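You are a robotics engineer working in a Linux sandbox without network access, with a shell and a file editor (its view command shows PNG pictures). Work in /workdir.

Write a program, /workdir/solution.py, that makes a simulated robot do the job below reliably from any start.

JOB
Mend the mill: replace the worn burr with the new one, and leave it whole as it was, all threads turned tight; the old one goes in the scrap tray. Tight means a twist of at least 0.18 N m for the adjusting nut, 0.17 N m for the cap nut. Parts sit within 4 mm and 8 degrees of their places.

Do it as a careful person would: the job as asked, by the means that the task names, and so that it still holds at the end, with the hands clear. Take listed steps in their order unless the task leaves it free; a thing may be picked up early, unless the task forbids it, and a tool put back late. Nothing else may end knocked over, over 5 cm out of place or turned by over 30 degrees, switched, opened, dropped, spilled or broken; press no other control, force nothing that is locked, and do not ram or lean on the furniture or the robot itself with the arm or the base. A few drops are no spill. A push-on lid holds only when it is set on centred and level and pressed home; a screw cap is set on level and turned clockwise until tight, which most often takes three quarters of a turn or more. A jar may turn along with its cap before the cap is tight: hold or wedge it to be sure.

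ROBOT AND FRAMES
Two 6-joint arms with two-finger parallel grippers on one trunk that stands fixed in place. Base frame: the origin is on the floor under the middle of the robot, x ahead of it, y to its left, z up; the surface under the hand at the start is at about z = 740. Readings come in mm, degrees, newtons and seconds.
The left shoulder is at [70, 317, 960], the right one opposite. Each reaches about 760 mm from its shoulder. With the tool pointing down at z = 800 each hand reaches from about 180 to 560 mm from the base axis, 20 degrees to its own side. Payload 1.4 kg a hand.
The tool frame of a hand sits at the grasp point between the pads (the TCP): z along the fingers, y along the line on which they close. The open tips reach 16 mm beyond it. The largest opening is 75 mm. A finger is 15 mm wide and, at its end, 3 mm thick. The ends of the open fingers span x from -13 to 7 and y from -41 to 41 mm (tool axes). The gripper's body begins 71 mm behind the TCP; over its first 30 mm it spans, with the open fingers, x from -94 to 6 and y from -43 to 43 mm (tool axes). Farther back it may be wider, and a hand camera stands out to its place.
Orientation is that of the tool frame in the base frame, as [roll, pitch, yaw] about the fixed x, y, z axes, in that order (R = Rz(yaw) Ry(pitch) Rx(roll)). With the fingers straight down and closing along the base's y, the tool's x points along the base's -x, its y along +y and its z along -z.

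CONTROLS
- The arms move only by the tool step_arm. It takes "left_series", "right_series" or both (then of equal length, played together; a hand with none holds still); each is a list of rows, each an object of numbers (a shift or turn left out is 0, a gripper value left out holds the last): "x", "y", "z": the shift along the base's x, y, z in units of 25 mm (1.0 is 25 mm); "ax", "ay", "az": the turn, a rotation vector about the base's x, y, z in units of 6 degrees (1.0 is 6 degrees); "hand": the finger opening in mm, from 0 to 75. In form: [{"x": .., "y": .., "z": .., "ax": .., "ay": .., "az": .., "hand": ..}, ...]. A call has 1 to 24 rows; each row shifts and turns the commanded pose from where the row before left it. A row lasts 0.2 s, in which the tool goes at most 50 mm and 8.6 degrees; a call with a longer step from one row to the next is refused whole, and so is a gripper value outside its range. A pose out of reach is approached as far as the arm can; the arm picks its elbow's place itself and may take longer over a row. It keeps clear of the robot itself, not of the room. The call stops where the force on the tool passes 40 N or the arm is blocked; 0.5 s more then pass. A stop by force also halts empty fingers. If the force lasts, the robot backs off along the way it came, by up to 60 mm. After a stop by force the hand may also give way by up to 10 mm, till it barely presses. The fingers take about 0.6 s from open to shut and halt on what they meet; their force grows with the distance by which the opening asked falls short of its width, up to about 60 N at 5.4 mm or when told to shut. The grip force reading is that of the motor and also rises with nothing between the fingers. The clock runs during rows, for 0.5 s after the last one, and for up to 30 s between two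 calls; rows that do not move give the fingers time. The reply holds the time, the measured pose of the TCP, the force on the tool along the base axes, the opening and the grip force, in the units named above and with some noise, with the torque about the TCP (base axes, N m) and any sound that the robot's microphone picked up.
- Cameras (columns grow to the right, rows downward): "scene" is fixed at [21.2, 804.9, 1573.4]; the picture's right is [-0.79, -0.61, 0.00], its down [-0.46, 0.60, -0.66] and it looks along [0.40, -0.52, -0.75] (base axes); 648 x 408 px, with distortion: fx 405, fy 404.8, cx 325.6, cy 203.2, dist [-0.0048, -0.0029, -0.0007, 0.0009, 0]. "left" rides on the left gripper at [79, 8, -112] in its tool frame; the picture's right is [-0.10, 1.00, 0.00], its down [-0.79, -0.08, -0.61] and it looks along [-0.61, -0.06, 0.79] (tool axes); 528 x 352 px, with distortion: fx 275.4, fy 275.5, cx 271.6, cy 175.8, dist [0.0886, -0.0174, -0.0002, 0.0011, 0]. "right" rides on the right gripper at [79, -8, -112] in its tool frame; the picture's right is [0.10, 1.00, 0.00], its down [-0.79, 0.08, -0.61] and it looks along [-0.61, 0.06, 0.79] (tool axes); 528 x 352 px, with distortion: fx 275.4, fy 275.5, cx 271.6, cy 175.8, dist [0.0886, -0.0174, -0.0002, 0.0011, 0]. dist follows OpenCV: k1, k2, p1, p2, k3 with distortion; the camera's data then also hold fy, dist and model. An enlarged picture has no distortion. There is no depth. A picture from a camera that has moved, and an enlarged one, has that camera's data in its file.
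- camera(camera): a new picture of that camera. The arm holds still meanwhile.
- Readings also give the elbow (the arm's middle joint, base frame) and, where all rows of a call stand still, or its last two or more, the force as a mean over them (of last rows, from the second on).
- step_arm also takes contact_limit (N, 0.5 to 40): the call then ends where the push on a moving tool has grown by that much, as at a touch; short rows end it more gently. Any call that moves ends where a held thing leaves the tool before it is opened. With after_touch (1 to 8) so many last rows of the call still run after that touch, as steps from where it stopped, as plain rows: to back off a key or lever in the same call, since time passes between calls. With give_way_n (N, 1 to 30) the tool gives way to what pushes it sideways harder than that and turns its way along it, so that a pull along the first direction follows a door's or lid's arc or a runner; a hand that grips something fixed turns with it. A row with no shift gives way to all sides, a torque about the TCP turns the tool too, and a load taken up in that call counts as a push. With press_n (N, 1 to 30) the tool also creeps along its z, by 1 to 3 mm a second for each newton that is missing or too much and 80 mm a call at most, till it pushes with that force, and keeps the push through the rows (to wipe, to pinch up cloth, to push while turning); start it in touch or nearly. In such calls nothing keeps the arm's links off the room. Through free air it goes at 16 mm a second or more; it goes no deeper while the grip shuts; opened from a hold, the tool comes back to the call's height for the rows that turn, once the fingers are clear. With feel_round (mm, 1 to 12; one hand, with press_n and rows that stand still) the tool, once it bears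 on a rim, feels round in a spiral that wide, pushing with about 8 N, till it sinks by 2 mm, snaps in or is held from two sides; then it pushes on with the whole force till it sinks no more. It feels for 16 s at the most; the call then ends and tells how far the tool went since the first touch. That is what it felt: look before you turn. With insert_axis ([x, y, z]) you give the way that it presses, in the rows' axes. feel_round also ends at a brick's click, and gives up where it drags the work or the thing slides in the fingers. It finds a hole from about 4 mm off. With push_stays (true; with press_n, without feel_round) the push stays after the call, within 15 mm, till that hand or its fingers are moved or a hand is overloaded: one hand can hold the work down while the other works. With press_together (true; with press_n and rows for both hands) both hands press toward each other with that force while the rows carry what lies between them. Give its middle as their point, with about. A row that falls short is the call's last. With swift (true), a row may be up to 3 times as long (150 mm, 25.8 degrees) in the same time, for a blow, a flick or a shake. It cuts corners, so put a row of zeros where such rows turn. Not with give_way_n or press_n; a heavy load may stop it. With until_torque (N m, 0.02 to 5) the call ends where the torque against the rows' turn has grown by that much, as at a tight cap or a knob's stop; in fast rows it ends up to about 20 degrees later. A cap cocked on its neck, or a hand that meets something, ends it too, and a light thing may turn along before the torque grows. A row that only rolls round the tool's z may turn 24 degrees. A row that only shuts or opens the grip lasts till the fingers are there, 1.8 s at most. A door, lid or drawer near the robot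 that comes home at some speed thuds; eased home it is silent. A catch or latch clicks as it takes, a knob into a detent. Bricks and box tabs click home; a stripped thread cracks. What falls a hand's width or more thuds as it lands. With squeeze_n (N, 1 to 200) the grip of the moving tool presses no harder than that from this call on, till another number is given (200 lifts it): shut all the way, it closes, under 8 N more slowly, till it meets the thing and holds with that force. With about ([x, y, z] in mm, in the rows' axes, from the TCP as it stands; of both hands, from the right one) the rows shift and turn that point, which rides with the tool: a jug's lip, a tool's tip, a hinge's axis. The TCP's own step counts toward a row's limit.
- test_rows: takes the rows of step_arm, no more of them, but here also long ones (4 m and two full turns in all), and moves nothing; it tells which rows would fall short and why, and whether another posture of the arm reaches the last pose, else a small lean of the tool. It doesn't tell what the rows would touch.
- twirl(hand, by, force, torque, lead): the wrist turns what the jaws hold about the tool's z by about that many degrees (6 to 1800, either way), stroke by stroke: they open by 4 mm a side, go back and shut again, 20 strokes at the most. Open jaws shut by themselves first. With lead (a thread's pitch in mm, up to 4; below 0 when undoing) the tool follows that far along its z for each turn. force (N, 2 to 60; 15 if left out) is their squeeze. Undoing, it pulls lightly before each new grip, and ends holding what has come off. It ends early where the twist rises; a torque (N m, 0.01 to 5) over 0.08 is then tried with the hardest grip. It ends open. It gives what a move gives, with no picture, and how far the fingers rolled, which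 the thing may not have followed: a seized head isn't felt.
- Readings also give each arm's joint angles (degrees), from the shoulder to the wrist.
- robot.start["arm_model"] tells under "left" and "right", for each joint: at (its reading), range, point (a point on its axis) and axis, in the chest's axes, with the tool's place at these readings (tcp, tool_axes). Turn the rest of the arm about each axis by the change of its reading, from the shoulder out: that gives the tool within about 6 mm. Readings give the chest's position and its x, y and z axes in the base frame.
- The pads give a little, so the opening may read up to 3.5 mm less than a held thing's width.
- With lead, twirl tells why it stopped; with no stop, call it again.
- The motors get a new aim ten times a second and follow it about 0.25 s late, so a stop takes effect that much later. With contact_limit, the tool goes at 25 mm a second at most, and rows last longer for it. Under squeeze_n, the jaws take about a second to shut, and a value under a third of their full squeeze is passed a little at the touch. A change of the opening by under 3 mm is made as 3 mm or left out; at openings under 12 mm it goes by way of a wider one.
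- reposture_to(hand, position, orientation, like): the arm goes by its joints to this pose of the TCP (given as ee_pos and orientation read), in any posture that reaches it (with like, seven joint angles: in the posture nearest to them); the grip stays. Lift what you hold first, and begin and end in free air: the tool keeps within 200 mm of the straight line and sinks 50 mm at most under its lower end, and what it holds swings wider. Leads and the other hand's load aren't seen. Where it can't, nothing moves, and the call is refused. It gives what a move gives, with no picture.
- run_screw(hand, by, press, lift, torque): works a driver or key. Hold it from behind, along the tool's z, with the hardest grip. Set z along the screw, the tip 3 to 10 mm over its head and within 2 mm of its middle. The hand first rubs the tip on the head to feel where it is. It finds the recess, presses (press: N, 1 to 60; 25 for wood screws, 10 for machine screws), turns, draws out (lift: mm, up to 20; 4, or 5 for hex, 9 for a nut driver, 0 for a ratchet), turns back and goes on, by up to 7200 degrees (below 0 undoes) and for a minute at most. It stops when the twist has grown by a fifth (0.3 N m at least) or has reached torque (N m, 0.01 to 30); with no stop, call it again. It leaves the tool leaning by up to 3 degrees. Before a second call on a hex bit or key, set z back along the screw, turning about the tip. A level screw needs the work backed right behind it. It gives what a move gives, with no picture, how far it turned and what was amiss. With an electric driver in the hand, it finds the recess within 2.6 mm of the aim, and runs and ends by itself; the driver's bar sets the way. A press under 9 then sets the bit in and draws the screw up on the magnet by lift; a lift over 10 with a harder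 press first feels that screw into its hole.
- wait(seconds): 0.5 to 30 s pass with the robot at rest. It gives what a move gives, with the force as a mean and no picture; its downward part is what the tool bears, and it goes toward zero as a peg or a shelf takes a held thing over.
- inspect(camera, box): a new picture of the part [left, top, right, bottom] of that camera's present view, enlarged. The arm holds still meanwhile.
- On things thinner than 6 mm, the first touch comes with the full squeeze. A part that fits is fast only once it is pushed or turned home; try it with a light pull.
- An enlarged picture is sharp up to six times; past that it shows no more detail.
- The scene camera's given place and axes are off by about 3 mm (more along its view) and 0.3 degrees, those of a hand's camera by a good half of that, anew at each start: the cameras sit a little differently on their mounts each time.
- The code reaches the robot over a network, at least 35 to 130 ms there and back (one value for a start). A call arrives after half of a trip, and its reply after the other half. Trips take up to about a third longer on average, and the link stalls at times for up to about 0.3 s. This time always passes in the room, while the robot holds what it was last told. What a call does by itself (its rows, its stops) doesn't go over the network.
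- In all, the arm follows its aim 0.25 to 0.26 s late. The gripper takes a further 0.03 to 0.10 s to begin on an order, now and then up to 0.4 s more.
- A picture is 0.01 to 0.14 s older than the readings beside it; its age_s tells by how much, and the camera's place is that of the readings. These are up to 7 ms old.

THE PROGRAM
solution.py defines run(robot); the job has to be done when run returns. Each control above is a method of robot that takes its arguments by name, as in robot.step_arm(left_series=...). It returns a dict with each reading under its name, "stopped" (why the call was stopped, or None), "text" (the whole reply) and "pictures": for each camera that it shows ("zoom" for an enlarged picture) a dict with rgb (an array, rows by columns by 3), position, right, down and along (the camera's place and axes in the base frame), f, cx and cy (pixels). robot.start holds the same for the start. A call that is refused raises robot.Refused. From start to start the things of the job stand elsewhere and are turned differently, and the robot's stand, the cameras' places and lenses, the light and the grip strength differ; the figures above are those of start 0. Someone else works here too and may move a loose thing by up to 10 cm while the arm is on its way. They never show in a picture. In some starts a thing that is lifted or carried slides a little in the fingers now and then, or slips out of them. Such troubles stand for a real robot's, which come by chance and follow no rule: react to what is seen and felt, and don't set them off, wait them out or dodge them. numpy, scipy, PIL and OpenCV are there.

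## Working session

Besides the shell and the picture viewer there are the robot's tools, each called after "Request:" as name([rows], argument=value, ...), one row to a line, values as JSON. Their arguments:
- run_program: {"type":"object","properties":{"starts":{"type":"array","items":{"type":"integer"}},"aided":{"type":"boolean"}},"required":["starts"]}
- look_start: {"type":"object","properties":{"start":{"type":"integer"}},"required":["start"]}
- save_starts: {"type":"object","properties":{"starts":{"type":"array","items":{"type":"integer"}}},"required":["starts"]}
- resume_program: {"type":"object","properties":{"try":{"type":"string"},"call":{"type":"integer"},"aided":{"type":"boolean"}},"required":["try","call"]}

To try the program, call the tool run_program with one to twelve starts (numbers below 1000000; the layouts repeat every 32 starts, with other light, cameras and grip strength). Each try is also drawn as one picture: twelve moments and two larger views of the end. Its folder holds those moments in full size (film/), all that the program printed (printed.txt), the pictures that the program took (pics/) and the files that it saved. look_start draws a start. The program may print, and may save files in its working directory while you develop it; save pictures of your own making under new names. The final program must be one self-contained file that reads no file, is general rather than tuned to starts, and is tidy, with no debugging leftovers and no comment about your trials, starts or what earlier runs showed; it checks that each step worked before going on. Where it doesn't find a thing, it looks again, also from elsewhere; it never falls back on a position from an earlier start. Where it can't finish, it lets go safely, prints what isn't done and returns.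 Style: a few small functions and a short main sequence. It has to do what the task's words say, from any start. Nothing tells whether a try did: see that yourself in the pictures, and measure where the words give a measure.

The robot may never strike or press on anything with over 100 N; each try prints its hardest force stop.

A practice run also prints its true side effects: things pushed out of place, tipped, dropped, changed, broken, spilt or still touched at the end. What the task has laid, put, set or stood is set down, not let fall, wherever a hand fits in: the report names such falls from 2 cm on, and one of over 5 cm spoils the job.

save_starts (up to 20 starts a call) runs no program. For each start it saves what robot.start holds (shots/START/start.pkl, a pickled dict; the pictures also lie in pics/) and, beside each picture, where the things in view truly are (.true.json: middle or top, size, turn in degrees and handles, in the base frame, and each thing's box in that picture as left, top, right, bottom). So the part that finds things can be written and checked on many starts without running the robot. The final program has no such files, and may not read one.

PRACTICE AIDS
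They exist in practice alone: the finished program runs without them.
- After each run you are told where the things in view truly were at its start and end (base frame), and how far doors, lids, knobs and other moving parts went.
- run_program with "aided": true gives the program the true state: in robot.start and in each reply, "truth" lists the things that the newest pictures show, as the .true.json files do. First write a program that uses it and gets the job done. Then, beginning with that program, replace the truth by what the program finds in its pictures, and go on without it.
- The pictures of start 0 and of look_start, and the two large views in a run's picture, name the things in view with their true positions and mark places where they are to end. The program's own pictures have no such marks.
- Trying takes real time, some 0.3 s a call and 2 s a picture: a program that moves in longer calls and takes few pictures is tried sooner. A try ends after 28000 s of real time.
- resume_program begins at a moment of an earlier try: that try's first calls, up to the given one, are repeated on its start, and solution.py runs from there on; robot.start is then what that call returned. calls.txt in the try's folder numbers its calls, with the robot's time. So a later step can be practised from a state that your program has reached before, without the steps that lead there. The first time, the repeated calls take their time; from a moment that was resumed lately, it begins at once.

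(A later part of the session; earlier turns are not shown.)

```bash
cd /workdir; cat solution.py | head -700
```

```text
"""Replaces the worn burr of a coffee mill.

Things are found by fitting their shapes to the edges in the hand cameras' pictures. The mill is also the landmark
on which each arm learns how far its readings are off. Every step is checked by sight or by feel; after a setback
the part is looked for again, stood up if it fell over, and the step is repeated. Units are mm, degrees and N.
"""
from collections import namedtuple
from itertools import product

import cv2
import numpy as np
from numpy.linalg import inv, norm
from scipy.ndimage import binary_erosion, distance_transform_edt
from scipy.spatial import cKDTree
from scipy.spatial.transform import Rotation

UP = np.array([0, 0, 1.0])
TABLE = 740.0
GRID = np.stack(np.meshgrid(np.arange(120, 800, 4), np.arange(-700, 760, 4), TABLE), -1)[:, :, 0]  # places on the table
PINCH = np.array([-0.5, 0, 12])  # where the fingertips take a part, in the tool frame
PLAY = 0.2  # degrees by which a joint's error changes from one pose to another
EYE = np.array([79, 7.6, -112.7])  # the left hand's camera, in the tool frame


class Trouble(Exception):
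    """The job cannot go on."""


class Setback(Trouble):
    """A step did not work out, and is worth another go."""


# ---------------------------------------------------------------- geometry

def turn(vector):
    return cv2.Rodrigues(np.radians(np.array(vector, float)))[0]


def turn_of(R):
    return np.degrees(Rotation.from_matrix(R).as_rotvec())


def frame(place=(0, 0, 0), R=np.eye(3)):
    T = np.eye(4)
    T[:3, :3], T[:3, 3] = R, place
    return T


def apply(T, points):
    return np.asarray(points, float) @ T[:3, :3].T + T[:3, 3]


def unit(v):
    return v / np.maximum(norm(v, axis=-1, keepdims=True), 1e-9)


def difference(A, B):
    """The shift and the turn that take pose B to pose A."""
    return np.r_[A[:3, 3] - B[:3, 3], turn_of(A[:3, :3] @ B[:3, :3].T)]


def raised(T, height):
    return frame(height * UP) @ T


def wrap(angle):
    return (angle + 180) % 360 - 180


def yaw_of(T):
    return np.degrees(np.arctan2(T[1, 0], T[0, 0]))


def upright(place, yaw):
    return frame(place, turn(yaw * UP))


def turned(T, by, about):
    """The pose turned round the vertical through a point."""
    return upright(about, by) @ frame(-about) @ T


def circle(point, radius):
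    return point + np.array([turn(angle * UP) @ [radius, 0, 0] for angle in range(0, 360, 10)])


def between(A, B, count):
    """Poses of the hand that take its fingertips straight from A to B."""
    start = A @ frame(PINCH)
    return [frame(start[:3, 3] + w[:3], turn(w[3:]) @ start[:3, :3]) @ frame(-PINCH)
            for w in np.linspace(0, difference(B @ frame(PINCH), start), count + 1)[1:]]


def pinch(point, heading, lean):
    """The hand's pose with its fingertips at a point, leaning ahead from straight down."""
    R = turn(heading * UP) @ turn([0, 180 - lean, 0])
    return frame(point - R @ PINCH, R)


def lean_of(hand):
    return np.degrees(np.arcsin(-hand[2, 0]))


# ---------------------------------------------------------------- shapes

def line(a, b, gap):
    count = max(2, int(norm(b - a) / gap))
    return a + np.linspace(0.08, 0.92, count)[:, None] * (b - a), np.tile(unit(b - a), (count, 1))


class Lathe:
    """A turned body. Its section runs counter-clockwise through corners (radius, z, rounding);
    a corner given without a rounding shows no edge."""

    def __init__(self, *corners, at=(0, 0, 0)):
        self.at, self.corners = np.array(at, float), np.array([c[:2] for c in corners], float)
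        self.foot = self.corners[:, 1].min()
        normals = unit(np.roll(self.corners, -1, 0) - self.corners)[:, ::-1] * [1, -1]
        self.rings, section = [], []
        for corner, before, after in zip(corners, np.roll(normals, 1, 0), normals):
            rounding = sum(corner[2:])
            centre = corner[:2] - rounding * (before + after) / (1 + before @ after)
            section += [centre + rounding * unit(n) for n in np.linspace(before, after, 5)]
            if corner[2:]:
                self.rings.append((centre, rounding, unit(before + after), unit(before + after) @ after))
        section = np.int32((np.array(section) - [0, self.foot]) * 10 + [0.5, 5.5])
        solid = cv2.fillPoly(np.zeros(section.max(0)[::-1] + 5, np.uint8), [section], 1)
        self.solid = cv2.erode(solid, np.ones((5, 5))) > 0

    def holds(self, points):
        x, y, z = np.moveaxis(points - self.at, -1, 0)
        rows, columns = self.solid.shape
        return self.solid[np.int32(np.clip((z - self.foot) * 10 + 5.5, 0, rows - 1)),
                          np.int32(np.minimum(np.hypot(x, y) * 10 + 0.5, columns - 1))]

    def edges(self, eye, gap):
        eye = eye - self.at
        for (r, z), rounding, middle, spread in self.rings:
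            a = np.linspace(0, 2 * np.pi, max(12, int(2 * np.pi * r / gap)), endpoint=False)
            out = np.c_[np.cos(a), np.sin(a), 0 * a]
            n = unit(np.c_[eye[2] - z + 0 * a, r - out @ eye])
            n *= np.sign(n @ middle)[:, None]
            rim = n @ middle > spread
            n[~rim] = middle
            points = self.at + out * (r + rounding * n[:, :1]) + UP * (z + rounding * n[:, 1:])
            shows = rim | (rounding < 0.7)
            yield points[shows], np.cross(UP, out)[shows]
        for (r0, z0), (r1, z1) in zip(self.corners, self.corners[1:]):
            if z1 - z0 >= 3:
                c = (r0 + (r1 - r0) / (z1 - z0) * (eye[2] - z0)) / np.hypot(*eye[:2])
                for side in (1, -1) if abs(c) < 0.9 else ():
                    a = np.arctan2(eye[1], eye[0]) + side * np.arccos(c)
                    out = np.array([np.cos(a), np.sin(a), 0])
                    yield line(self.at + r0 * out + z0 * UP, self.at + r1 * out + z1 * UP, gap)


class Block:
    """A box with rounded edges."""

    def __init__(self, low, high, rounding):
        self.at, self.rounding = np.add(high, low) / 2, rounding
        self.half = np.subtract(high, low) / 2 - rounding

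    def holds(self, points):
        return norm(np.maximum(np.abs(points - self.at) - self.half + 0.15, 0), axis=-1) <= self.rounding

    def edges(self, eye, gap):
        for k in np.flatnonzero(self.half > 8):
            along, u, v = np.roll(np.eye(3), -k, 0)
            for a, b in ((u, v), (u, -v), (-u, v), (-u, -v)):
                corner = self.at + (a + b) * self.half
                n = unit(np.cross(along, eye - corner))
                if (n @ a) * (n @ b) >= 0:
                    corner = corner + self.rounding * n * np.sign(n @ (a + b))
                    yield line(corner - along * self.half, corner + along * self.half, gap)


class Rim(Block):
    """The upper edge of a box that is open at the top."""

    def holds(self, points):
        return super().holds(points) & (np.abs(points - self.at) > self.half - 4)[..., :2].any(-1)


class Gripper:
    """The fingers at some opening, as their own camera sees them; swollen by a margin in what they hide."""
    OUTLINE = np.array([(5.4, 16.1, -30), (5.4, 8, -11.4), (5.4, 3.1, 15.8), (5.4, 0.3, 15.8), (-8.1, 0.3, 15.8),
                        (-36.2, 0.3, -25)])

    def __init__(self, opening, margin=0.8):
        self.half, self.margin = opening / 2, margin

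    def holds(self, points):
        x, y, z, m = points[..., 0], np.abs(points[..., 1]) - self.half, points[..., 2], self.margin
        thickness = np.interp(z, (-50, -11.4, 15.8), (26, 8, 3.1))
        finger = (z < 15.8 + m) & (x < 5.4 + m) & (x > 0.69 * z - 19 - m) & (y > -m) & (y < thickness + m)
        return finger | ((z < -55) & (x < 10))

    def edges(self, eye, gap):
        for side in (1, -1):
            path = (self.OUTLINE + [0, self.half, 0]) * [1, side, 1]
            yield from (line(a, b, gap) for a, b in zip(path, path[1:]))


class Placed:
    """Shapes at a pose. Unless shown, they only hide what lies behind them."""

    def __init__(self, shapes, pose, shown=False):
        self.shapes, self.pose, self.shown = shapes, pose, shown

    def holds(self, points):
        local = apply(inv(self.pose), points)
        return np.any([shape.holds(local) for shape in self.shapes], 0)

    def edges(self, eye, gap):
        for shape in self.shapes if self.shown else ():
            for points, along in shape.edges(apply(inv(self.pose), eye), gap):
                yield apply(self.pose, points), along @ self.pose[:3, :3].T


def skin_of(shapes):
    """Points all over the surface of some shapes."""
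    lattice = np.moveaxis(np.mgrid[-100.5:101:3, -100.5:101:3, 3:166:3], 0, -1)
    inside = np.any([shape.holds(lattice) for shape in shapes], 0)
    return lattice[inside & ~binary_erosion(inside)]


class Thing:
    """Something to find or to handle. Its pose is that of the middle of its foot.

    radius, middle: its size and half its height;  period: the turn that leaves it alike;
    colour, dark: its patch, and whether that is darker than the table (None if that depends on the light);
    seat, mouth: the heights in the mill of its place, and of the start of its thread;
    hold, width, squeeze: how high, how wide and how hard it is pinched."""

    def __init__(self, name, shapes, radius, middle, colour='other', period=0, dark=None, seat=0, mouth=0, pitch=0,
                 hold=0, width=0, squeeze=30):
        self.name, self.shapes, self.radius, self.middle = name, shapes, radius, middle * UP
        self.colour, self.period, self.dark = colour, period, dark
        self.seat, self.mouth, self.pitch = seat, mouth or seat, pitch
        self.hold, self.width, self.squeeze = hold * UP, width, squeeze
        self.skin, self.forms = skin_of(shapes), [self]
        self.propped = False  # whether this form needs the hopper's wall to lean on

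    def may_lie(self, point, width, height, roll, yaw=0):
        """Adds a form in which it may come to rest after a fall: turned by yaw, then rolled over,
        with the point at which it is that wide so high above the table."""
        pose = frame(height * UP, turn([0, roll, 0])) @ upright((0, 0, 0), yaw) @ frame(np.negative(point))
        self.forms.append(Thing(f'fallen {self.name}', [Placed(self.shapes, pose, True)], self.radius, min(height, 12),
                                period=360 * (roll < 180), hold=max(height, 11), width=width, squeeze=self.squeeze))
        return self.forms[-1]


MILL = Thing('mill', [
    Block((-68.1, -68.1, 1.3), (68.1, 68.1, 12.3), 0.6), Block((-53.5, -53.5, 5), (53.5, 53.5, 69), 1),
    Block((-59.9, -59.9, 67), (59.9, 59.9, 75.3), 2.5),
    Lathe((16, 76), (30, 76), (30, 92), (46, 107), (49.05, 107.2, 1), (49.05, 110, 1), (45, 110), (26, 93), (16, 93)),
    Lathe((0, 110), (5, 110), (5, 123, 0), (4, 124), (4, 151, 0), (3, 152), (3, 164, 0), (2, 165, 0), (0, 165))],
    75, 60, 'brown', 90)
KNOBS = [Block((-73, -8, 24), (73, 8, 40), 1), Block((-8, -73, 24), (8, 73, 40), 1)]  # the drawer's, on any side
MILL.skin = skin_of(MILL.shapes + KNOBS)
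TRAY = Thing('scrap tray', [Rim((-65, -50, 19), (65, 50, 22), 1.4)], 48, 15, 'red', 180)
BURR = [Lathe((5.5, 0), (15, 0, 0.3), (15, 2.5), (9.3, 15.3), (9, 15.8), (9, 25.8, 1), (5.5, 25.8, 0))]
NEW = Thing('new burr', BURR, 15, 11, dark=False, seat=78, hold=22, width=18, squeeze=25)
WORN = Thing('worn burr', BURR, 15, 11, dark=True, seat=78, hold=22, width=18, squeeze=25)
SPACER = Thing('spacer', [Lathe((5.5, 0), (9, 0, 0.9), (9, 9, 0.9), (5.5, 9, 1))],
               10, 5, dark=True, seat=104, hold=6.3, width=18, squeeze=25)
NUT = Thing('adjusting nut', [Lathe((5.5, 0), (16.1, 0.4, 0), (16.1, 8.5), (16, 8.8), (16, 10, 0.8), (5.5, 10, 0))],
            16, 5, seat=113, mouth=122, pitch=1.5, hold=6.3, width=32)
COVER = Thing('cover', [Lathe((4.6, 0), (48, 0), (49, 1.3, 0), (22.05, 19.1, 0), (11.05, 19.1, 0), (11.05, 30.8, 0.9),
                              (4.6, 30.8, 0))], 45, 10, seat=110, hold=26, width=22)
CRANK = Thing('crank', [
    Lathe((4.5, 0), (10, 0, 0.8), (10, 12, 0.8), (4.5, 12, 0)), Block((8, -5.9, 6.7), (86, 5.9, 11), 0.8),
    Lathe((0, 6), (8.8, 6), (8.8, 11), (7.5, 12), (12.85, 24.3, 10), (12.85, 34.4, 10), (8.5, 40.8, 2), (0, 40.8),
          at=(86, 0, 0))], 12, 6, period=360, dark=True, seat=141, hold=7, width=20, squeeze=50)
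CAP = Thing('cap nut', [Lathe((0, 12), (3.2, 12), (3.2, 1), (4.3, 0, 0), (12, 0.2, 0), (12, 13, 0), (9.05, 16.8, 0),
                              (4, 19.2, 0), (0, 19.5))], 13, 10, seat=153, mouth=159, pitch=1, hold=9.3, width=24)
TIP = 165  # the height of the shaft's end
KNOB = np.array([86, 0, 30])  # on the crank
SAG = frame(1.5 * UP, turn([0, 10, 0]))  # how the crank hangs on the shaft without the cap nut
for burr in (NEW, WORN):
    burr.may_lie(2 * UP, 30, 14.6, 104)
    burr.may_lie(2 * UP, 30, 23.8, 180)
SPACER.may_lie(4.5 * UP, 18, 9, 90)
ON_EDGE = NUT.may_lie(5 * UP, 32, 16.1, 90)
UPTURNED = Thing('upturned adjusting nut', [
    Lathe((5.5, 0), (16.1, 0.4, 0), (16.1, 8.5), (16, 8.8), (16, 10, 0.8), (6.4, 10, 0), (5.5, 9.1))],
    16, 5, hold=8, width=32)
NUT.forms.append(UPTURNED)
CHAMFER = [Lathe((5.5, 9), (8, 9), (8, 10), (6.6, 10, 0))]  # round the hole in the adjusting nut's underside
CAP.may_lie(7 * UP, 24, 12, 90)
for roll in (128, 154, 180):
    CAP.may_lie(6 * UP, 24, 13.6, roll)
CRANK.may_lie(KNOB, 26, 12.9, 77, 90)
CRANK.may_lie(KNOB, 26, 12.9, 77, -90)


# ---------------------------------------------------------------- seeing

Fit = namedtuple('Fit', 'pose quality count change spread')


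class View:
    """A picture and the pose of the camera that took it. Its screens are placed shapes that hide things."""

    def __init__(self, picture, correction=np.eye(4)):
        axes = Rotation.from_matrix(np.array([picture['right'], picture['down'], picture['along']]).T).as_matrix()
        self.picture, self.screens = picture, []
        self.pose = correction @ frame(picture['position'], axes)
        self.rgb = cv2.GaussianBlur(picture['rgb'].astype(np.float32), (0, 0), 0.8)
        self.tone = self.rgb @ np.float32([[0.33, 2, -0.5], [0.33, -2, -0.5], [0.33, 0, 1]])
        self.size = np.array(self.rgb.shape[1::-1])

    def pixels(self, points):
        p, c = self.picture, apply(inv(self.pose), points)
        x, y = np.moveaxis(c[..., :2] / np.maximum(c[..., 2:], 1), -1, 0)
        k1, k2, p1, p2, _ = p.get('dist', np.zeros(5))
        r = np.minimum(x * x + y * y, 2)
        g = 1 + r * (k1 + r * k2)
        x, y = x * g + 2 * p1 * x * y + p2 * (r + 2 * x * x), y * g + p1 * (r + 2 * y * y) + 2 * p2 * x * y
        return np.stack([p['f'] * x + p['cx'], p.get('fy', p['f']) * y + p['cy']], -1)

    def shows(self, points, screens=()):
        pixels = self.pixels(points)
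        seen = ((pixels > 3) & (pixels < self.size - 4)).all(-1)
        sight = (self.pose[:3, 3] - points[seen])[:, None]
        length = norm(sight, axis=-1, keepdims=True)
        near_points, near_camera = np.geomspace(0.6, 150, 44)[:, None], np.arange(90, 160, 4)[:, None]
        steps = np.concatenate([near_points / length, 1 - near_camera / length], 1)
< truncated lines 330-416 >
...ust, reach = inv(spread), reach * self.picture['f'] / norm(apply(guess, pivot) - self.pose[:3, 3])
        for spans in ([0] * int(reach > 0), [20, 14] * int(len(shapes) > 3), [10, 8, 6], [4, 3, 2], [2, 1.5, 1.5]):
            points, normals = self.outline(shapes, pose(change))
            if len(points) < 15:
                return Fit(guess, 0, 0, np.zeros(6), spread)
            pixels = self.pixels(apply(pose(change), points))
            J = np.array([((self.pixels(apply(pose(change + e / 100), points)) - pixels) * normals).sum(1) * 100
                          for e in np.eye(6)]).T
            for span in spans:
                pixels = self.pixels(apply(pose(change), points))
                if span:
                    (offsets, clear), scale = self.nearest_edges(pixels, normals, span), max(0.5, span / 3)
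                else:
                    offsets, clear, scale = normals @ self.best_shift(pixels, normals, reach), np.ones(len(J)), 2
                step = np.zeros(6)
                for width in scale * np.array([3, 1.5, 1, 1, 1]):
                    weights = clear / (1 + ((offsets - J @ step) / width) ** 2) * min(1, 40 / len(J)) * 4
                    after = inv(J.T @ (weights[:, None] * J) + trust)
                    step = after @ (J.T @ (weights * offsets) - trust @ change)
                change = change + step
        on_edge = (clear > 0.25) & (np.abs(offsets - J @ step) < 1.2)
        return Fit(pose(change), on_edge.mean(), on_edge.sum(), change, after)

    def recognise(self, shapes, guesses, spread, pivot, reach):
        """The best fit from several guesses."""
        best = max((self.fit(shapes, guess, spread, pivot, reach) for guess in guesses), key=merit)
        return max(best, self.fit(shapes, best.pose, spread, pivot), key=merit)

    def refine(self, shapes, guess, spread, pivot, reach):
        """The fit from one guess; if that is poor, the best from several guesses around it."""
        best = self.fit(shapes, guess, spread, pivot, reach)
        for start in np.random.default_rng(0).multivariate_normal(np.zeros(6), spread, 5):
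            if best.quality < 0.74 and best.count:
                best = max(best, self.fit(shapes, guess, spread, pivot, reach, start), key=merit)
        return best


def merit(fit):
    return fit.quality * min(fit.count / 40, 1)


def sample(image, pixels):
    x, y = np.moveaxis(np.float32(pixels), -1, 0)
    return cv2.remap(image, x, y, cv2.INTER_LINEAR, borderMode=cv2.BORDER_REPLICATE)


def share(mask, pixels):
    return sample(np.float32(mask), pixels[None]).mean()


def give(shift, tilt, yaw=None):
    """A covariance of poses from their likely errors in mm and degrees."""
    return np.diag(np.square([*np.broadcast_to(shift, 3), tilt, tilt, tilt if yaw is None else yaw]))


# ---------------------------------------------------------------- the arm

def series(rows, opening=None):
    """Rows of shifts (mm) and turns (degrees) in the form that the robot takes."""
    keys, grip = ('x', 'y', 'z', 'ax', 'ay', 'az'), {} if opening is None else {'hand': float(opening)}
    return [dict(zip(keys, (row / np.repeat([25, 6], 3)).tolist()), **grip) for row in rows]


class Arm:
    """One arm. It learns from its camera how far its readings are off, and moves by true poses."""
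    JOINTS = [0, 1, 3, 4, 5, 6]

    def __init__(self, robot, side):
        self.robot, self.side, self.sign = robot, side, 1 if side == 'left' else -1
        self.bias = np.zeros(3)
        self.note(robot.start)
        self.wide = View(robot.start['pictures'][side], inv(self.read))
        eye = EYE * [1, self.sign, 1]
        self.bias, self.wide.pose[:3, 3] = self.read[:3, :3] @ (self.wide.pose[:3, 3] - eye), eye
        self.note(robot.start)
        model, chest = robot.start['arm_model'][side], np.array(robot.start['chest position'])
        self.zero, self.range, points, axes = (np.array(model[key])[self.JOINTS]
                                               for key in ('at', 'range', 'point', 'axis'))
        self.points, self.axes = points + chest, unit(axes)
        self.tool = frame(model['tcp'] + chest, Rotation.from_matrix(np.transpose(model['tool_axes'])).as_matrix())
        # The errors: joint offsets, joint play, and shifts of the base and of the tool.
        self.errors, self.spread = np.zeros(18), np.diag(np.square([3.0] * 6 + [PLAY] * 6 + [25, 25, 4, 4, 4, 4]))
        self.mount, self.calibrated = np.eye(4), False

    def __getitem__(self, name):
        return np.array(self.reading[f'{self.side}_{name}'])

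    def note(self, reading):
        self.reading = reading
        axes = Rotation.from_euler('xyz', self['orientation'], degrees=True).as_matrix()
        self.read = frame(self['ee_pos'] + self.bias, axes)

    def chain(self, joints, errors):
        """The hand's pose at these joint readings, and how it shifts and turns with each joint."""
        T, points, axes = frame(errors[12:15]), [], []
        for point, axis, angle in zip(self.points, self.axes, joints - self.zero + errors[:6] + errors[6:12]):
            points.append(apply(T, point))
            axes.append(T[:3, :3] @ axis)
            R = turn(axis * angle)
            T = T @ frame(point - R @ point, R)
        T = T @ self.tool @ frame(errors[15:])
        return T, np.c_[np.radians(np.cross(axes, T[:3, 3] - points)), axes].T

    def solve(self, pose, joints, errors):
        """The joint readings for a pose, found from those given; None where it is out of reach."""
        for _ in range(25):
            T, J = self.chain(joints, errors)
            miss = difference(pose, T)
            if norm(miss) < 0.02:
                return joints
            step = np.linalg.solve(J.T @ J + 0.002 * np.eye(6), J.T @ miss)
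            joints = joints + step * min(1, 25 / np.abs(step).max())
        return None

    def joints(self):
        rough = self['joint angles'][self.JOINTS]
        T, J = self.chain(rough, np.zeros(18))
        return rough + np.linalg.solve(J.T @ J + 0.002 * np.eye(6), J.T @ difference(self.read, T))

    def pose(self):
        return self.chain(self.joints(), self.errors)[0]

    def call(self, control, **arguments):
        try:
            self.note(getattr(self.robot, control)(**arguments))
        except self.robot.Refused as refusal:
            raise Setback(str(refusal)) from refusal
        return self.reading

    def play(self, rows, opening=None, **options):
        """Runs rows of shifts (mm) and turns (degrees); tells why they stopped, if they did."""
        for k in range(0, len(rows), 24):
            if self.call('step_arm', **{f'{self.side}_series': series(rows[k:k + 24], opening)}, **options)['stopped']:
                return self.reading['stopped']

    def rows(self, poses):
        """One row for each true pose."""
        joints, aims = self.joints(), [self.read]
        for pose in poses:
            joints = self.solve(pose, joints, self.errors)
            if joints is None:
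                raise Setback(f'the {self.side} arm cannot reach {pose[:3, 3].round()}')
            aims.append(self.chain(joints, np.zeros(18))[0])
        return [difference(b, a) for a, b in zip(aims, aims[1:])]

    def go(self, pose, speed=40, within=None, **options):
        """Goes straight to a true pose, at so many mm a row. With within, it corrects till it is that near,
        or till the fingers bear on something."""
        lag = np.zeros(6)
        for attempt in range(7 if within else 1):
            now, read = self.pose(), self.read
            shift, angle = norm(difference(pose @ frame(PINCH), now @ frame(PINCH)).reshape(2, 3), axis=1)
            if attempt and max(shift, angle) < within:
                break
            rows = np.array(self.rows(between(now, pose, int(max(shift / speed, angle / 7)) + 1)))
            rows *= 0.8 if attempt else 1
            stopped = self.play(rows, **options)
            if stopped:
                raise Setback(stopped)
            lag[:3] += (rows.sum(0) - difference(self.read, read))[:3]
            if within and lag[2] < -12:
                self.play([-lag / 2] * 2)
                break

    def rise(self, height, speed):
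        """Goes straight up by that much, or as far as the arm gets."""
        for pose in (raised(self.pose(), gain) for gain in np.arange(height, 0, -5)):
            if self.solve(pose, self.joints(), self.errors) is not None:
                return self.go(pose, speed)

    def circle(self, by, about, rise=0, **options):
        """Turns the hand round the vertical through a point; tells how far it got, and whether it was stopped."""
        start, count = self.pose(), int(abs(by) / 7) + 1
        stopped = self.play(self.rows(raised(turned(start, by * k / count, about), rise * k / count)
                                      for k in range(1, count + 1)), **options)
        return difference(self.pose(), start)[5], stopped

    def bearing(self, point):
        x, y, _ = point - self.points[0] - self.errors[12:15]
        return np.degrees(np.arctan2(y, x))

    def distance(self, points):
        return norm((points - self.points[0] - self.errors[12:15])[..., :2], axis=-1)

    def reaches(self, pose):
        joints = self.solve(pose, np.r_[-self.bearing(pose[:3, 3]), self.zero[1:]], self.errors)
        return joints is not None and (self.range[:, 0] + 3 < joints).all() and (joints < self.range[:, 1] - 3).all() \
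            and joints[2] + min(self.errors[2], 0) > 40

    def spares_robot(self, poses):
        """Whether the hand can go through these poses without meeting the robot itself."""
        reply = self.robot.test_rows(**{f'{self.side}_series': series(self.rows(poses))})
        return not reply.get(f'{self.side} hand would fall short')

    def above(self, pose):
        """The pose at travelling height, tipped ahead and drawn in as far as the reach demands."""
        tipped = pose @ frame(PINCH, turn([0, min(lean_of(pose) - 5, 0), 0])) @ frame(-PINCH)
        high = raised(tipped, max(TABLE + 225 - apply(pose, PINCH)[2], 0))
        inward = turn(self.bearing(pose[:3, 3]) * UP) @ [-1, 0, 0]
        return next(filter(self.reaches, (frame(back * inward) @ high for back in range(0, 400, 15))), high)

    def travel(self, pose, opening=None):
        self.go(self.above(self.pose()))
        self.go(self.above(pose), opening=opening)
        self.go(pose, 25)

    def overlook(self, point, back, aside, lean):
        """A high pose from which the hand's camera looks down on a point."""
        heading = self.bearing(point) + aside
        return self.above(pinch(point + turn(heading * UP) @ [-back, 0, 0], heading, lean))

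    def lookout(self, radius, bearing):
        """A high pose from which the hand's camera sees much of the table."""
        place = self.points[0] * [1, 1, 0] + turn(self.sign * bearing * UP) @ [radius, 0, TABLE + 260]
        return pinch(place, self.sign * bearing, radius / 11 - 16)

    def grip(self, opening, squeeze=30):
        self.play([np.zeros(6)], opening, squeeze_n=squeeze)

    def look(self, point=None, radius=0):
        """A picture from the hand's camera; with a point, enlarged to that radius around it."""
        if point is None:
            picture = self.robot.camera(camera=self.side)['pictures'][self.side]
        else:
            point = apply(inv(self.pose() @ self.mount), point)
            size = radius * self.wide.picture['f'] / norm(point - self.wide.pose[:3, 3])
            half = np.array([1.5, 1]) * np.clip(size, 30, 170)
            middle = np.clip(self.wide.pixels(point), half, self.wide.size - half)
            box = np.int32(np.r_[middle - half, middle + half]).tolist()
            picture = self.robot.inspect(camera=self.side, box=box)['pictures']['zoom']
        view = View(picture)
        self.read = view.pose @ inv(self.wide.pose)
        view.pose = self.pose() @ self.mount @ self.wide.pose
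        view.screens.append(Placed([Gripper(self['gripper_width'])], self.pose()))
        return view

    def find_mount(self, view):
        """Corrects the camera's place on the hand by where the fingers show."""
        fit = view.fit([Gripper(self['gripper_width'], -1)], np.eye(4), give(2.5, 0.1), reach=5)
        if fit.quality > 0.8:
            self.mount = inv(fit.pose)
        return fit.quality > 0.8

    def calibrate(self, view, shapes, T, pivot=(0, 0, 130)):
        """Corrects the arm's errors by where the view shows shapes that are known to be at pose T."""
        spread = self.spread.copy()
        spread[6:12], spread[:, 6:12] = 0, 0
        spread[6:12, 6:12] = np.eye(6) * PLAY ** 2
        hand, J = self.chain(self.joints(), self.errors)
        H = np.hstack([J, J, np.eye(6, 3), np.eye(6, 3) @ hand[:3, :3]])
        H[:3] += np.radians(np.cross(H[3:].T, apply(T, pivot) - hand[:3, 3])).T
        H = -np.kron(np.eye(2), T[:3, :3].T) @ H
        far = norm(apply(T, pivot) - view.pose[:3, 3]) > 230
        expected = H @ spread @ H.T + (give(3, 1) if far else give(0.2, 0.03))
        fit = view.refine(shapes, T, expected, pivot, min(45, 3 * np.sqrt(expected.diagonal().max())))
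        if fit.quality < 0.62 or fit.count < (110 if far else 35):
            return False
        gain = spread @ H.T @ inv(expected)
        play, self.errors[6:12] = self.errors[6:12].copy(), 0
        self.errors += gain @ (fit.change + H[:, 6:12] @ play)
        self.spread = spread - gain @ (expected - fit.spread) @ gain.T
        self.calibrated = True
        return True


# ---------------------------------------------------------------- the job

LOOKOUTS = [(260, -20), (260, -50), (260, 12), (260, 45), (170, 0), (170, -40),
            (390, -35), (390, -10), (390, -55), (390, 20)]  # from a shoulder: radius and bearing
REST = (260, 45)
LEANS = (15, 20, 10, 25, 5, 30, 0, 35, 40, 44, 48, 51, -10, -20, -30)
ROOMY, TIGHT = (20, 13), (12, 8, 5, 3, 1.5)  # margins between the hand and what it must not touch
TIPPINGS = ((0, -30, 47), (180, 47, -30))  # the hand's heading on a fallen part, its lean before and after
UNDER = {SPACER: WORN, CRANK: COVER}  # parts of about one width, which a low pinch takes together
SPAN = 50  # half of a turning stroke, in degrees
BODY = np.array([(82, 0, -120, 22), (40, 0, -120, 12), (-44, 0, -115, 40), (-44, 0, -180, 60), (-44, 0, -240, 48),
                 *product((-74, -44, -14), (-21, 21), [-80], [24])])  # balls that enclose the hand: x, y, z, radius
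BLADE = np.array([(6, 23, -88), (6, 23, -45), (6, 8, -11), (6, 3, 16), (-8, 3, 16), (-28, 7, -4), (-47, 14, -25),
                  (-67, 20, -39), (-94, 23, -47), (-94, 23, -88)])  # round a finger: x, thickness, z


def grasp_on(part, heading, lean):
    """The hand's pose on an upright part, high enough for the fingertips' corners to clear the table."""
    hand = pinch(part.hold, heading, lean)
    return raised(hand, max(1 - apply(hand, Gripper.OUTLINE)[:, 2].min(), 0))
```

View /tmp/m.png

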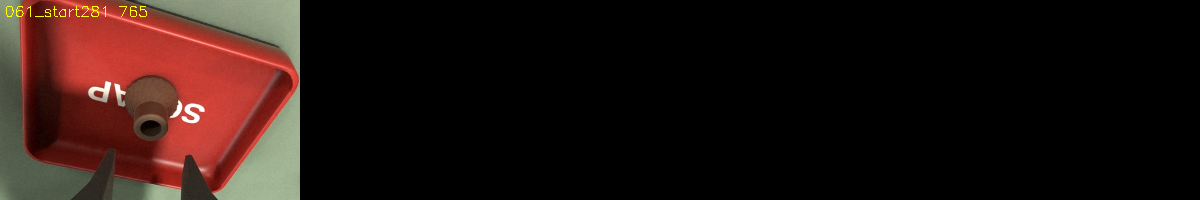

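```bash
cd /workdir; sed -n 700,1090p solution.py
```

```text
    return raised(hand, max(1 - apply(hand, Gripper.OUTLINE)[:, 2].min(), 0))


def clears(obstacles, hands, width, margin):
    """Whether the hand, holding something that wide or opened round it, keeps off the obstacles at all these poses."""
    x, thickness, z = np.vstack([line(a, b, 3.5)[0] for a, b in zip(BLADE, BLADE[1:])]).T
    fingers = np.vstack([np.c_[x, side * (width / 2 + outward * (thickness + 7)), z]
                         for side in (1, -1) for outward in (0, 0.5, 1)])
    return all(np.isinf(obstacles.query(apply(hand, fingers), distance_upper_bound=margin)[0]).all()
               and (obstacles.query(apply(hand, BODY[:, :3]))[0] > BODY[:, 3] + margin).all() for hand in hands)


class Job:
    """What is known of the table, and the steps of the work."""

    def __init__(self, robot):
        self.arms = [Arm(robot, side) for side in ('left', 'right')]
        self.arm = self.arms[0]  # the one in use
        self.loose = {}  # the poses of the things on the table
        self.stack = {part: frame(part.seat * UP) for part in (WORN, SPACER, NUT, COVER, CRANK, CAP)}  # on the mill
        self.held = {}  # in the hand
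        self.bare = np.zeros(GRID.shape[:2], bool)
        self.crank_yaw = None  # on the mill, as it was found
        self.drag = 0  # the torque that the joints' friction shows while a nut runs freely
        self.variant = 0  # changes with each setback, so that the next go differs a little

    def pose(self, thing):
        if thing in self.held:
            return self.arm.pose() @ self.held[thing]
        return self.loose[MILL] @ self.stack[thing] if thing in self.stack else self.loose[thing]

    def forget(self, thing):
        for poses in (self.loose, self.stack, self.held):
            poses.pop(thing, None)

    def note(self, thing, pose, where):
        """Keeps a thing's pose among the loose, the stacked or the held."""
        self.forget(thing)
        base = self.loose[MILL] if where is self.stack else self.arm.pose() if where is self.held else np.eye(4)
        where[thing] = inv(base) @ pose

    def others(self, *things):
        known = [*self.loose, *self.held, *(self.stack if MILL in self.loose else ())]
        return [other for other in known if other not in things]

    def form(self, thing):
        """The thing itself, or the form in which it lies after a fall."""
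        return next((form for form in thing.forms if form in self.others()), thing)

    def use(self, arm):
        if arm is not self.arm:
            self.arm.travel(self.arm.lookout(*REST))
            self.arm = arm

    # ------------------------------------------------------------ finding things

    def screens(self, *things):
        return [Placed(other.shapes, self.pose(other)) for other in self.others(*things)]

    def look(self, point, radius, *things):
        """An enlarged view of some things, screened by all the others."""
        view = self.arm.look(point, radius)
        view.screens += self.screens(*things)
        return view

    def mill_shapes(self, with_cover=True):
        return MILL.shapes + [Placed(part.shapes, pose, with_cover and part is COVER)
                              for part, pose in self.stack.items()]

    def sight_mill(self, with_cover=True):
        """Calibrates the arm on the mill, if that shows where it should. The cover, which has some play
        on the shaft, counts as a landmark either in the first or in the second attempt."""
        point = apply(self.loose[MILL], 110 * UP)
        radius = 45 + 0.15 * norm(point - apply(self.arm.pose(), EYE)) + 35 * (COVER in self.held)
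        view = self.look(point, radius, MILL, *self.stack)
        return any(self.arm.calibrate(view, self.mill_shapes(shown), self.loose[MILL])
                   for shown in (with_cover, not with_cover))

    def visit_mill(self):
        """Calibrates the arm from above the mill; tells whether that worked."""
        for back, aside in ((70, 0), (90, 20), (90, -20), (120, 0)):
            self.arm.travel(self.arm.overlook(self.axis(CRANK.seat), back, aside, 15), 75)
            if self.sight_mill():
                return True
        return False

    def skins(self, *things):
        """Points all over what is known, but for these things."""
        return np.vstack([np.empty((0, 3))] + [apply(self.pose(other), other.skin) for other in self.others(*things)])

    def spot(self, thing, wide, best=0.65):
        """The form and the pose of a thing that shows on the table in a wide view, if its fit is better than best."""
        hidden, small, spotted = [thing, *self.stack] if thing is MILL else thing.forms, thing.colour == 'other', None
        spread = give((20, 20, 4), 0.5, 10) if self.arm.calibrated else give(25, 4, 10)
        known = self.skins(*hidden) if small else np.empty((0, 3))
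        for place in wide.blobs(thing.colour, thing.middle[2], thing.radius, known):
            middle = place + thing.middle
            if best > 0.82 or (small and not wide.shows(middle[None])[0]) or thing.dark == (not wide.is_dark(middle)):
                continue
            radius = 12 + max(1.8 * thing.radius, thing.skin[:, 0].max())
            view = self.look(middle, radius, *hidden)
            screens, view.screens = view.screens, [] if small else view.screens
            for form in (form for form in thing.forms if not form.propped):
                guesses = [upright(place, yaw) for yaw in range(0, form.period or 1, 12)]
                fit = view.recognise(self.mill_shapes() if thing is MILL else form.shapes, guesses, spread, form.middle,
                                     6 + 0.5 * thing.radius)
                if fit.quality > best + 0.03 * (form is not thing) and fit.count > min(35 + 1.5 * thing.radius, 115):
                    eye = view.pose[:3, 3]
                    sight = apply(fit.pose, form.middle) - eye
                    depth = (TABLE + form.middle[2] - eye[2]) / sight[2] if self.arm.calibrated else 1
                    pose = upright(eye + depth * sight - form.middle, yaw_of(fit.pose))
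                    if not small or view.clutter(apply(pose, form.skin), screens) < 0.34:
                        upturned = form is NUT and view.fit(CHAMFER, fit.pose, give(0.02, 0.01)).quality > 0.33
                        best, spotted = fit.quality, (UPTURNED if upturned else form, pose)
        return spotted

    def get_bearings(self):
        """Calibrates the arm on the mill, from a lookout and then from near by. The first arm places the mill."""
        arm, first = self.arm, MILL not in self.loose
        for lookout in LOOKOUTS:
            arm.travel(arm.lookout(*lookout), 0)
            spotted = self.spot(MILL, arm.look(), 0.65 if first else 0.56)
            if spotted:
                self.loose.setdefault(MILL, raised(spotted[1], TABLE - spotted[1][2, 3]))
                arm.errors[12:14] = (self.loose[MILL] - spotted[1])[:2, 3]
                self.sight_mill()
                if self.visit_mill() or arm.calibrated:
                    return
                arm.errors[12:14] = 0
                if first:
                    del self.loose[MILL]

    def scan(self, things, least=0.65):
        """Notes the bare table in view, and those of the things that show; returns the others."""
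        self.sight_mill()
        wide = self.arm.look()
        bare = cv2.copyMakeBorder(np.float32(wide.masks()['bare'])[1:-1, 1:-1], 1, 1, 1, 1, cv2.BORDER_CONSTANT)
        self.bare |= sample(bare, wide.pixels(GRID)) > 0.5
        spotted = {thing: self.spot(thing, wide, least) for thing in things}
        for thing, (form, pose) in filter(lambda pair: pair[1], spotted.items()):
            before = self.loose.pop(self.form(thing), pose)
            quarters = round((yaw_of(before) - yaw_of(pose)) / 90) * (thing is MILL)
            self.loose[form] = turned(pose, 90 * quarters, pose[:3, 3])
            self.stack.pop(thing, None)
        return [thing for thing in things if not spotted[thing]]

    def hopper_poses(self, part):
        """The poses in which a part may come to rest in the hopper: for each tilt the lowest, all round the shaft."""
        axis, solid = self.axis(0), Placed(self.screens(*part.forms), np.eye(4))
        places = axis + np.array([(r, 0, z) for z in range(86, 130, 2) for r in range(12, min(z - 68, 36), 2)])
        for R in (turn([0, roll, 0]) for roll in range(0, 360, 30)):
            body = (part.skin - part.middle) @ R.T
            place = next((place for place in places if not solid.holds(place + body).any()), places[-1])
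            yield from (turned(frame(place, R) @ frame(-part.middle), by, axis) for by in range(0, 360, 15))

    def shows_in_hopper(self, part):
        """Tells whether a part has fallen into the open hopper, and if so notes the form in which it lies there."""
        for aside in () if COVER in self.stack or part.radius > 20 else (0, 30, -30):
            self.use(self.arms[0])
            self.arm.travel(self.arm.overlook(self.axis(CRANK.seat), 60, aside, 10), 75)
            self.sight_mill()
            view = self.look(self.axis(105), 4.5 * part.radius, *part.forms)
            fit = view.recognise(part.shapes, self.hopper_poses(part), give(3, 10, 0.01), part.middle, 0)
            point, (x, y, z) = apply(fit.pose, part.hold), fit.pose[:3, 2]
            if fit.quality > 0.79 and fit.count > 35 and 10 < norm((point - self.axis(0))[:2]) < 45:
                self.forget(self.form(part))
                form = part.may_lie(part.hold, part.width, 16, np.degrees(np.arctan2(np.hypot(x, y), z)))
                form.propped, self.loose[form] = True, upright(point - form.hold, np.degrees(np.arctan2(y, x)))
                return True
        return False

    def search(self, thing):
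        """Looks for a thing from above where it was last, from one lookout after another, and in the hopper:
        first for a clear sight of it, then for any. Tells whether it showed."""
        last = self.loose.get(self.form(thing), self.loose[MILL])[:3, 3]
        lookouts = [(arm, arm.lookout(*lookout)) for arm in self.arms for lookout in LOOKOUTS]
        lookouts.sort(key=lambda pair: norm(apply(pair[1], (-120, 0, 260)) - last) + 150 * (pair[0] is not self.arm))
        lookouts.insert(0, (self.arm, self.arm.overlook(last, 70, 0, 5)))
        for least in (0.73, 0.6):
            for arm, pose in lookouts:
                self.use(arm)
                arm.travel(pose, 0)
                if not self.scan([thing], least):
                    return True
            if self.shows_in_hopper(thing):
                return True
        return False

    def find(self, thing):
        if not self.search(thing):
            raise Trouble(f'the {thing.name} is nowhere to be seen')

    def survey(self):
        """Finds the mill, the new burr, the tray and the free room; the arm nearer to the mill will work on it."""
        missing = [NEW, TRAY]
        for arm in self.arms:
            arm.find_mount(arm.wide)
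            arm.travel(arm.lookout(*REST), 0)
        for arm in self.arms * 2:
            if not arm.calibrated:
                self.use(arm)
                self.get_bearings()
                for lookout in LOOKOUTS[:4] * arm.calibrated:
                    arm.travel(arm.lookout(*lookout), 0)
                    missing = self.scan(missing)
        if MILL not in self.loose:
            raise Trouble('the mill is nowhere to be seen')
        self.arms = sorted((arm for arm in self.arms if arm.calibrated), key=lambda arm: arm.distance(self.axis(0)))
        for thing in missing:
            self.find(thing)
        self.use(self.arms[0])

    def shows_on_mill(self, part):
        """Looks down on the mill; tells whether a part is on its shaft, and notes which way the crank points."""
        if not self.visit_mill():
            return False
        if part is not CRANK:
            return self.measure(part, 3, needed=False, least=0.7) is not None
        hub, hanging = self.axis(CRANK.seat), np.eye(4) if CAP in self.stack else SAG
        guesses = [upright(hub, guess) @ hanging for guess in range(0, 360, 10)]
        fit = self.look(hub, 115, CRANK).recognise(CRANK.shapes, guesses, give(1, 3, 8), CRANK.middle, 0)
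        if fit.quality > 0.65:
            self.note(CRANK, fit.pose, self.stack)
        return fit.quality > 0.65

    def crank_error(self, yaw):
        """The turn from where the crank is seen to point on the mill, to that yaw."""
        if not any(self.shows_on_mill(CRANK) for _ in range(3)):
            raise Setback('the crank does not show on the mill')
        return wrap(yaw - yaw_of(self.pose(CRANK)))

    def crank_home(self):
        return yaw_of(self.loose[MILL]) + self.crank_yaw

    def measure(self, part, doubt, needed=True, least=0.0):
        """Takes a close look at a part that should be within so many mm of its noted pose.
        Tells how far off it was, or None if it does not show (at least that clearly) and need not."""
        pose, on_mill = self.pose(part), part in self.stack
        if on_mill and not self.sight_mill(part is not COVER):
            raise Setback('the mill is not where it was')
        view = self.look(apply(pose, 0.7 * part.hold), part.radius + 12 + 2 * doubt, part)
        tilt = 3 if on_mill and part is CRANK else 0.4
        spread = give((0.5, 0.5, doubt) if on_mill else doubt, tilt, 4 if part.period else 0.01)
        fit = view.recognise(part.shapes, [pose], spread, part.middle, 0 if on_mill else 2 * doubt)
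        sunk = on_mill and not part.seat - 3 < fit.pose[2, 3] - TABLE < part.mouth + 5
        if sunk or fit.quality < max(least, 0.4 if on_mill else 0.55):
            if needed:
                raise Setback(f'the {part.name} is not where it should be')
            return None
        sight = apply(fit.pose, part.middle) - view.pose[:3, 3]
        too_deep = max(TABLE - 4.5 - fit.pose[2, 3], 0)  # no part lies below the table
        self.note(part, frame(too_deep * sight / sight[2]) @ fit.pose, self.stack if on_mill else self.loose)
        return norm((fit.pose - pose)[:3, 3])

    def check_grip(self, part):
        """Sees how a part sits in the fingers now; tells whether that was clear."""
        self.feel_grip(part)
        pose = self.pose(part)
        view = self.look(apply(pose, 0.7 * part.hold), part.radius + 14, part)
        yaw = 4 if part.period else 0.01
        firm = view.recognise(part.shapes, [pose], give(1.5, 1.5, yaw), part.hold, 2)
        tilted = [pose @ frame(part.hold, turn([0, tilt, 0])) @ frame(-part.hold) for tilt in (0, -12, 12)]
        slid = view.recognise(part.shapes, tilted, give((4, 1, 4), 8, yaw), part.hold, 7)
        fit = slid if slid.quality > firm.quality + 0.1 else firm
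        if fit.quality > 0.55:
            self.note(part, fit.pose, self.held)
        return fit.quality > 0.55

    def feel_grip(self, part):
        if not -4.5 < self.arm['gripper_width'] - part.width < 2:
            raise Setback(f'the {part.name} is not in the fingers')

    # ------------------------------------------------------------ planning

    def on_mill(self, pose):
        return norm((pose - self.loose[MILL])[:2, 3]) < 45

    def beside_mill(self, pose):
        return 45 <= norm((pose - self.loose[MILL])[:2, 3]) < 130

    def lift(self, pose):
        """How far a part has to rise from this pose before it may move sideways."""
        return TABLE + TIP + 15 - pose[2, 3] if self.on_mill(pose) else 40

    def allows(self, arm, part, pose, grasp, obstacles, margin):
        """Whether the arm can see and take, or leave, the part at this pose, touching nothing else."""
        low, near = pose @ grasp, raised(upright(pose[:3, 3], yaw_of(pose)) @ grasp, self.lift(pose))
        if self.on_mill(pose):
            ends = (-SPAN, SPAN) if part.pitch else (0,)
            steepest = 26 if arm.distance(pose[:3, 3]) < 460 else 36
            return -1 < lean_of(grasp) < steepest and all(arm.reaches(turned(hand, by, pose[:3, 3])) for by in ends
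                                                          for hand in (near, low, raised(low, self.lift(pose))))
        seen = obstacles.query(np.linspace(apply(near, EYE), apply(pose, part.middle), 60))[0].min() > 3
        if not (seen and clears(obstacles, [low], part.width, margin) and arm.reaches(low) and arm.reaches(near)):
            return False
        high = arm.above(near)
        way = [*between(low, near, 4), *between(near, high, 10)]
        if not clears(obstacles, way, part.width, margin):
            return False
        if min(apply(hand, BODY[:, :3])[:, 0].min() for hand in [low, *way]) < 240:
            self.use(arm)
            return arm.spares_robot([high, near, low])
        return True

    def stance(self, arm, part, pose, grasp, margin, yaw=None, exact=False):
        """The pose turned so that the arm can work there: facing it, or with the part as near that yaw as may be."""
        facing, sweep = arm.bearing(pose[:3, 3]) - yaw_of(grasp) - 180, 80 if margin in ROOMY else 140
        yaw, exact = (facing + (0, 20, -20)[self.variant], False) if yaw is None else (yaw, exact)
        yaws = sorted(facing + np.arange(-sweep, sweep + 1, 10), key=lambda other: abs(wrap(other - yaw)))
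        obstacles = cKDTree(self.skins(part))
        poses = (turned(pose, other - yaw_of(pose), pose[:3, 3]) for other in [yaw] + yaws * (not exact))
        return next((pose for pose in poses if self.allows(arm, part, pose, grasp, obstacles, margin)), None)

    def free_places(self, arm, part, grasp, taker, margin):
        """Poses on the bare table where the arm can leave the part for the taker; the handy and roomy ones first."""
        room = 4 * distance_transform_edt(np.pad(cv2.medianBlur(np.uint8(self.bare), 5), 1))[1:-1, 1:-1]
        wide, obstacles = room[::4, ::4] > 55, cKDTree(self.skins(part))
        places = GRID[::4, ::4][wide]
        stretch = np.maximum(*(np.abs(one.distance(places) - 365) for one in (arm, taker)))
        cramp = np.maximum(130 - room[::4, ::4][wide], 0) + np.maximum(95 - obstacles.query(places + 10 * UP)[0], 0)
        cost = np.maximum(stretch / 4, 2 * stretch - 120) + cramp + norm(places - self.loose[MILL][:3, 3], axis=1) / 10
        retake = pinch(part.hold, 0, 20)
        for place in places[np.argsort(cost)]:
            for aside in (0, 25, -25):
                pose = upright(place, arm.bearing(place) + aside - yaw_of(grasp) - 180)
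                body = apply(pose, part.skin)
                roomy = sample(np.float32(room), (body[None, :, :2] - GRID[0, 0, :2]) / 4).min() > 25 \
                    and obstacles.query(body)[0].min() > 40 and self.allows(arm, part, pose, grasp, obstacles, margin)
                if roomy and (taker is arm or self.stance(taker, part, pose, retake, margin) is not None):
                    yield pose

    def destination(self, arm, part, grasp, goal=None, taker=None, margin=ROOMY[-1]):
        """The pose at which the arm can leave the part at its goal (None for anywhere on the table), else None."""
        if goal is MILL:
            yaw = self.crank_home() if part is CRANK else None
            return self.stance(arm, part, raised(self.loose[MILL], part.seat), grasp, margin, yaw)
        if goal is TRAY:
            return self.stance(arm, part, raised(self.loose[TRAY], 4), grasp, margin)
        return next(self.free_places(arm, part, grasp, taker or arm, margin), None)

    def plan(self, part, goal):
        """An arm, its grasp, and the poses at which it takes and leaves the part. Where no arm can take it
        to its goal, that is a place on the way; the goal that is reached comes last."""
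        worker, pose = self.arms[0], self.pose(part)
        taker = min(self.arms, key=lambda arm: arm.distance(self.loose[TRAY][:3, 3])) if goal is TRAY else worker
        goals, yaw = dict.fromkeys([goal, None]), yaw_of(pose) if part.period else None
        ways = [*product(goals, ROOMY), *((reached, margin) for margin in TIGHT for reached in goals)]
        for (reached, margin), lean in product(ways, LEANS[self.variant:] + LEANS[:self.variant]):
            for arm in self.arms[:1 if part in self.stack or reached is MILL else 2]:
                behind = part is CRANK and abs(wrap(yaw_of(pose) - arm.bearing(pose[:3, 3]))) > 90
                grasp = grasp_on(part, 180 * behind, lean)
                source = self.stance(arm, part, pose, grasp, margin, yaw, part in self.loose)
                target = None if source is None else self.destination(arm, part, grasp, reached, taker, max(margin, 8))
                if target is not None:
                    return arm, grasp, source, target, reached
        raise Setback(f'no arm can move the {part.name}')

    def plan_tipping(self, form):
        """An arm, its grasp on a fallen part, that grasp tipped, and the poses at which it takes and leaves the part.
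        It is left with room for a full tipping; one that can be tipped only a little is merely taken there."""
        pose = self.pose(form)
        ways = [(slack, margin) for margins in (ROOMY, TIGHT) for slack in range(0, 71, 7) for margin in margins]
        for (slack, margin), arm, (heading, first, last) in product(ways, self.arms, TIPPINGS):
            full, grasp = (pinch(form.hold, heading, first + less * np.sign(last)) for less in (0, slack))
            source = self.stance(arm, form, pose, grasp, margin, yaw_of(pose) if form.period else None, True)
            tipped = pinch(form.hold, heading, last) if slack < 25 else grasp
            for target in () if source is None else self.free_places(arm, form, tipped, arm, max(margin, 8)):
                if self.stance(arm, form, target, full, margin + 10, yaw_of(target), True) is not None:
                    return arm, grasp, tipped, source, target
        raise Setback(f'no arm can stand the {form.name} up')

    # ------------------------------------------------------------ handling

    def slide(self, part, line, step, end, firmness=13):
        """Steps the held part up or down the vertical through a pose, till its foot is that far above the pose
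        or it resists. Returns its height, and, if it resists, how far the hand lags behind its aim."""
        lag, short, (x, y, height) = 0, 0, (self.pose(part) - line)[:3, 3]
        while (end - height) * step > 0:
            play = 1 if short > 0.35 * abs(step) else 0.8 / max(np.hypot(x, y), 0.8)
            self.arm.go(frame([x * play, y * play, height + step]) @ line @ inv(self.held[part]), 3)
            self.feel_grip(part)
            aim, (x, y, height) = height + step, (self.pose(part) - line)[:3, 3]
            short = (aim - height) * np.sign(step)
            lag = max(0, lag + short)
            if lag > (7 if step < 0 and self.arm['contact_force'][2] > 9 else firmness):
                return height, lag
        return height, 0

    def ease(self, rise):
        self.arm.play([np.r_[rise * UP, 0, 0, 0] / 2] * 2 * bool(rise))
```

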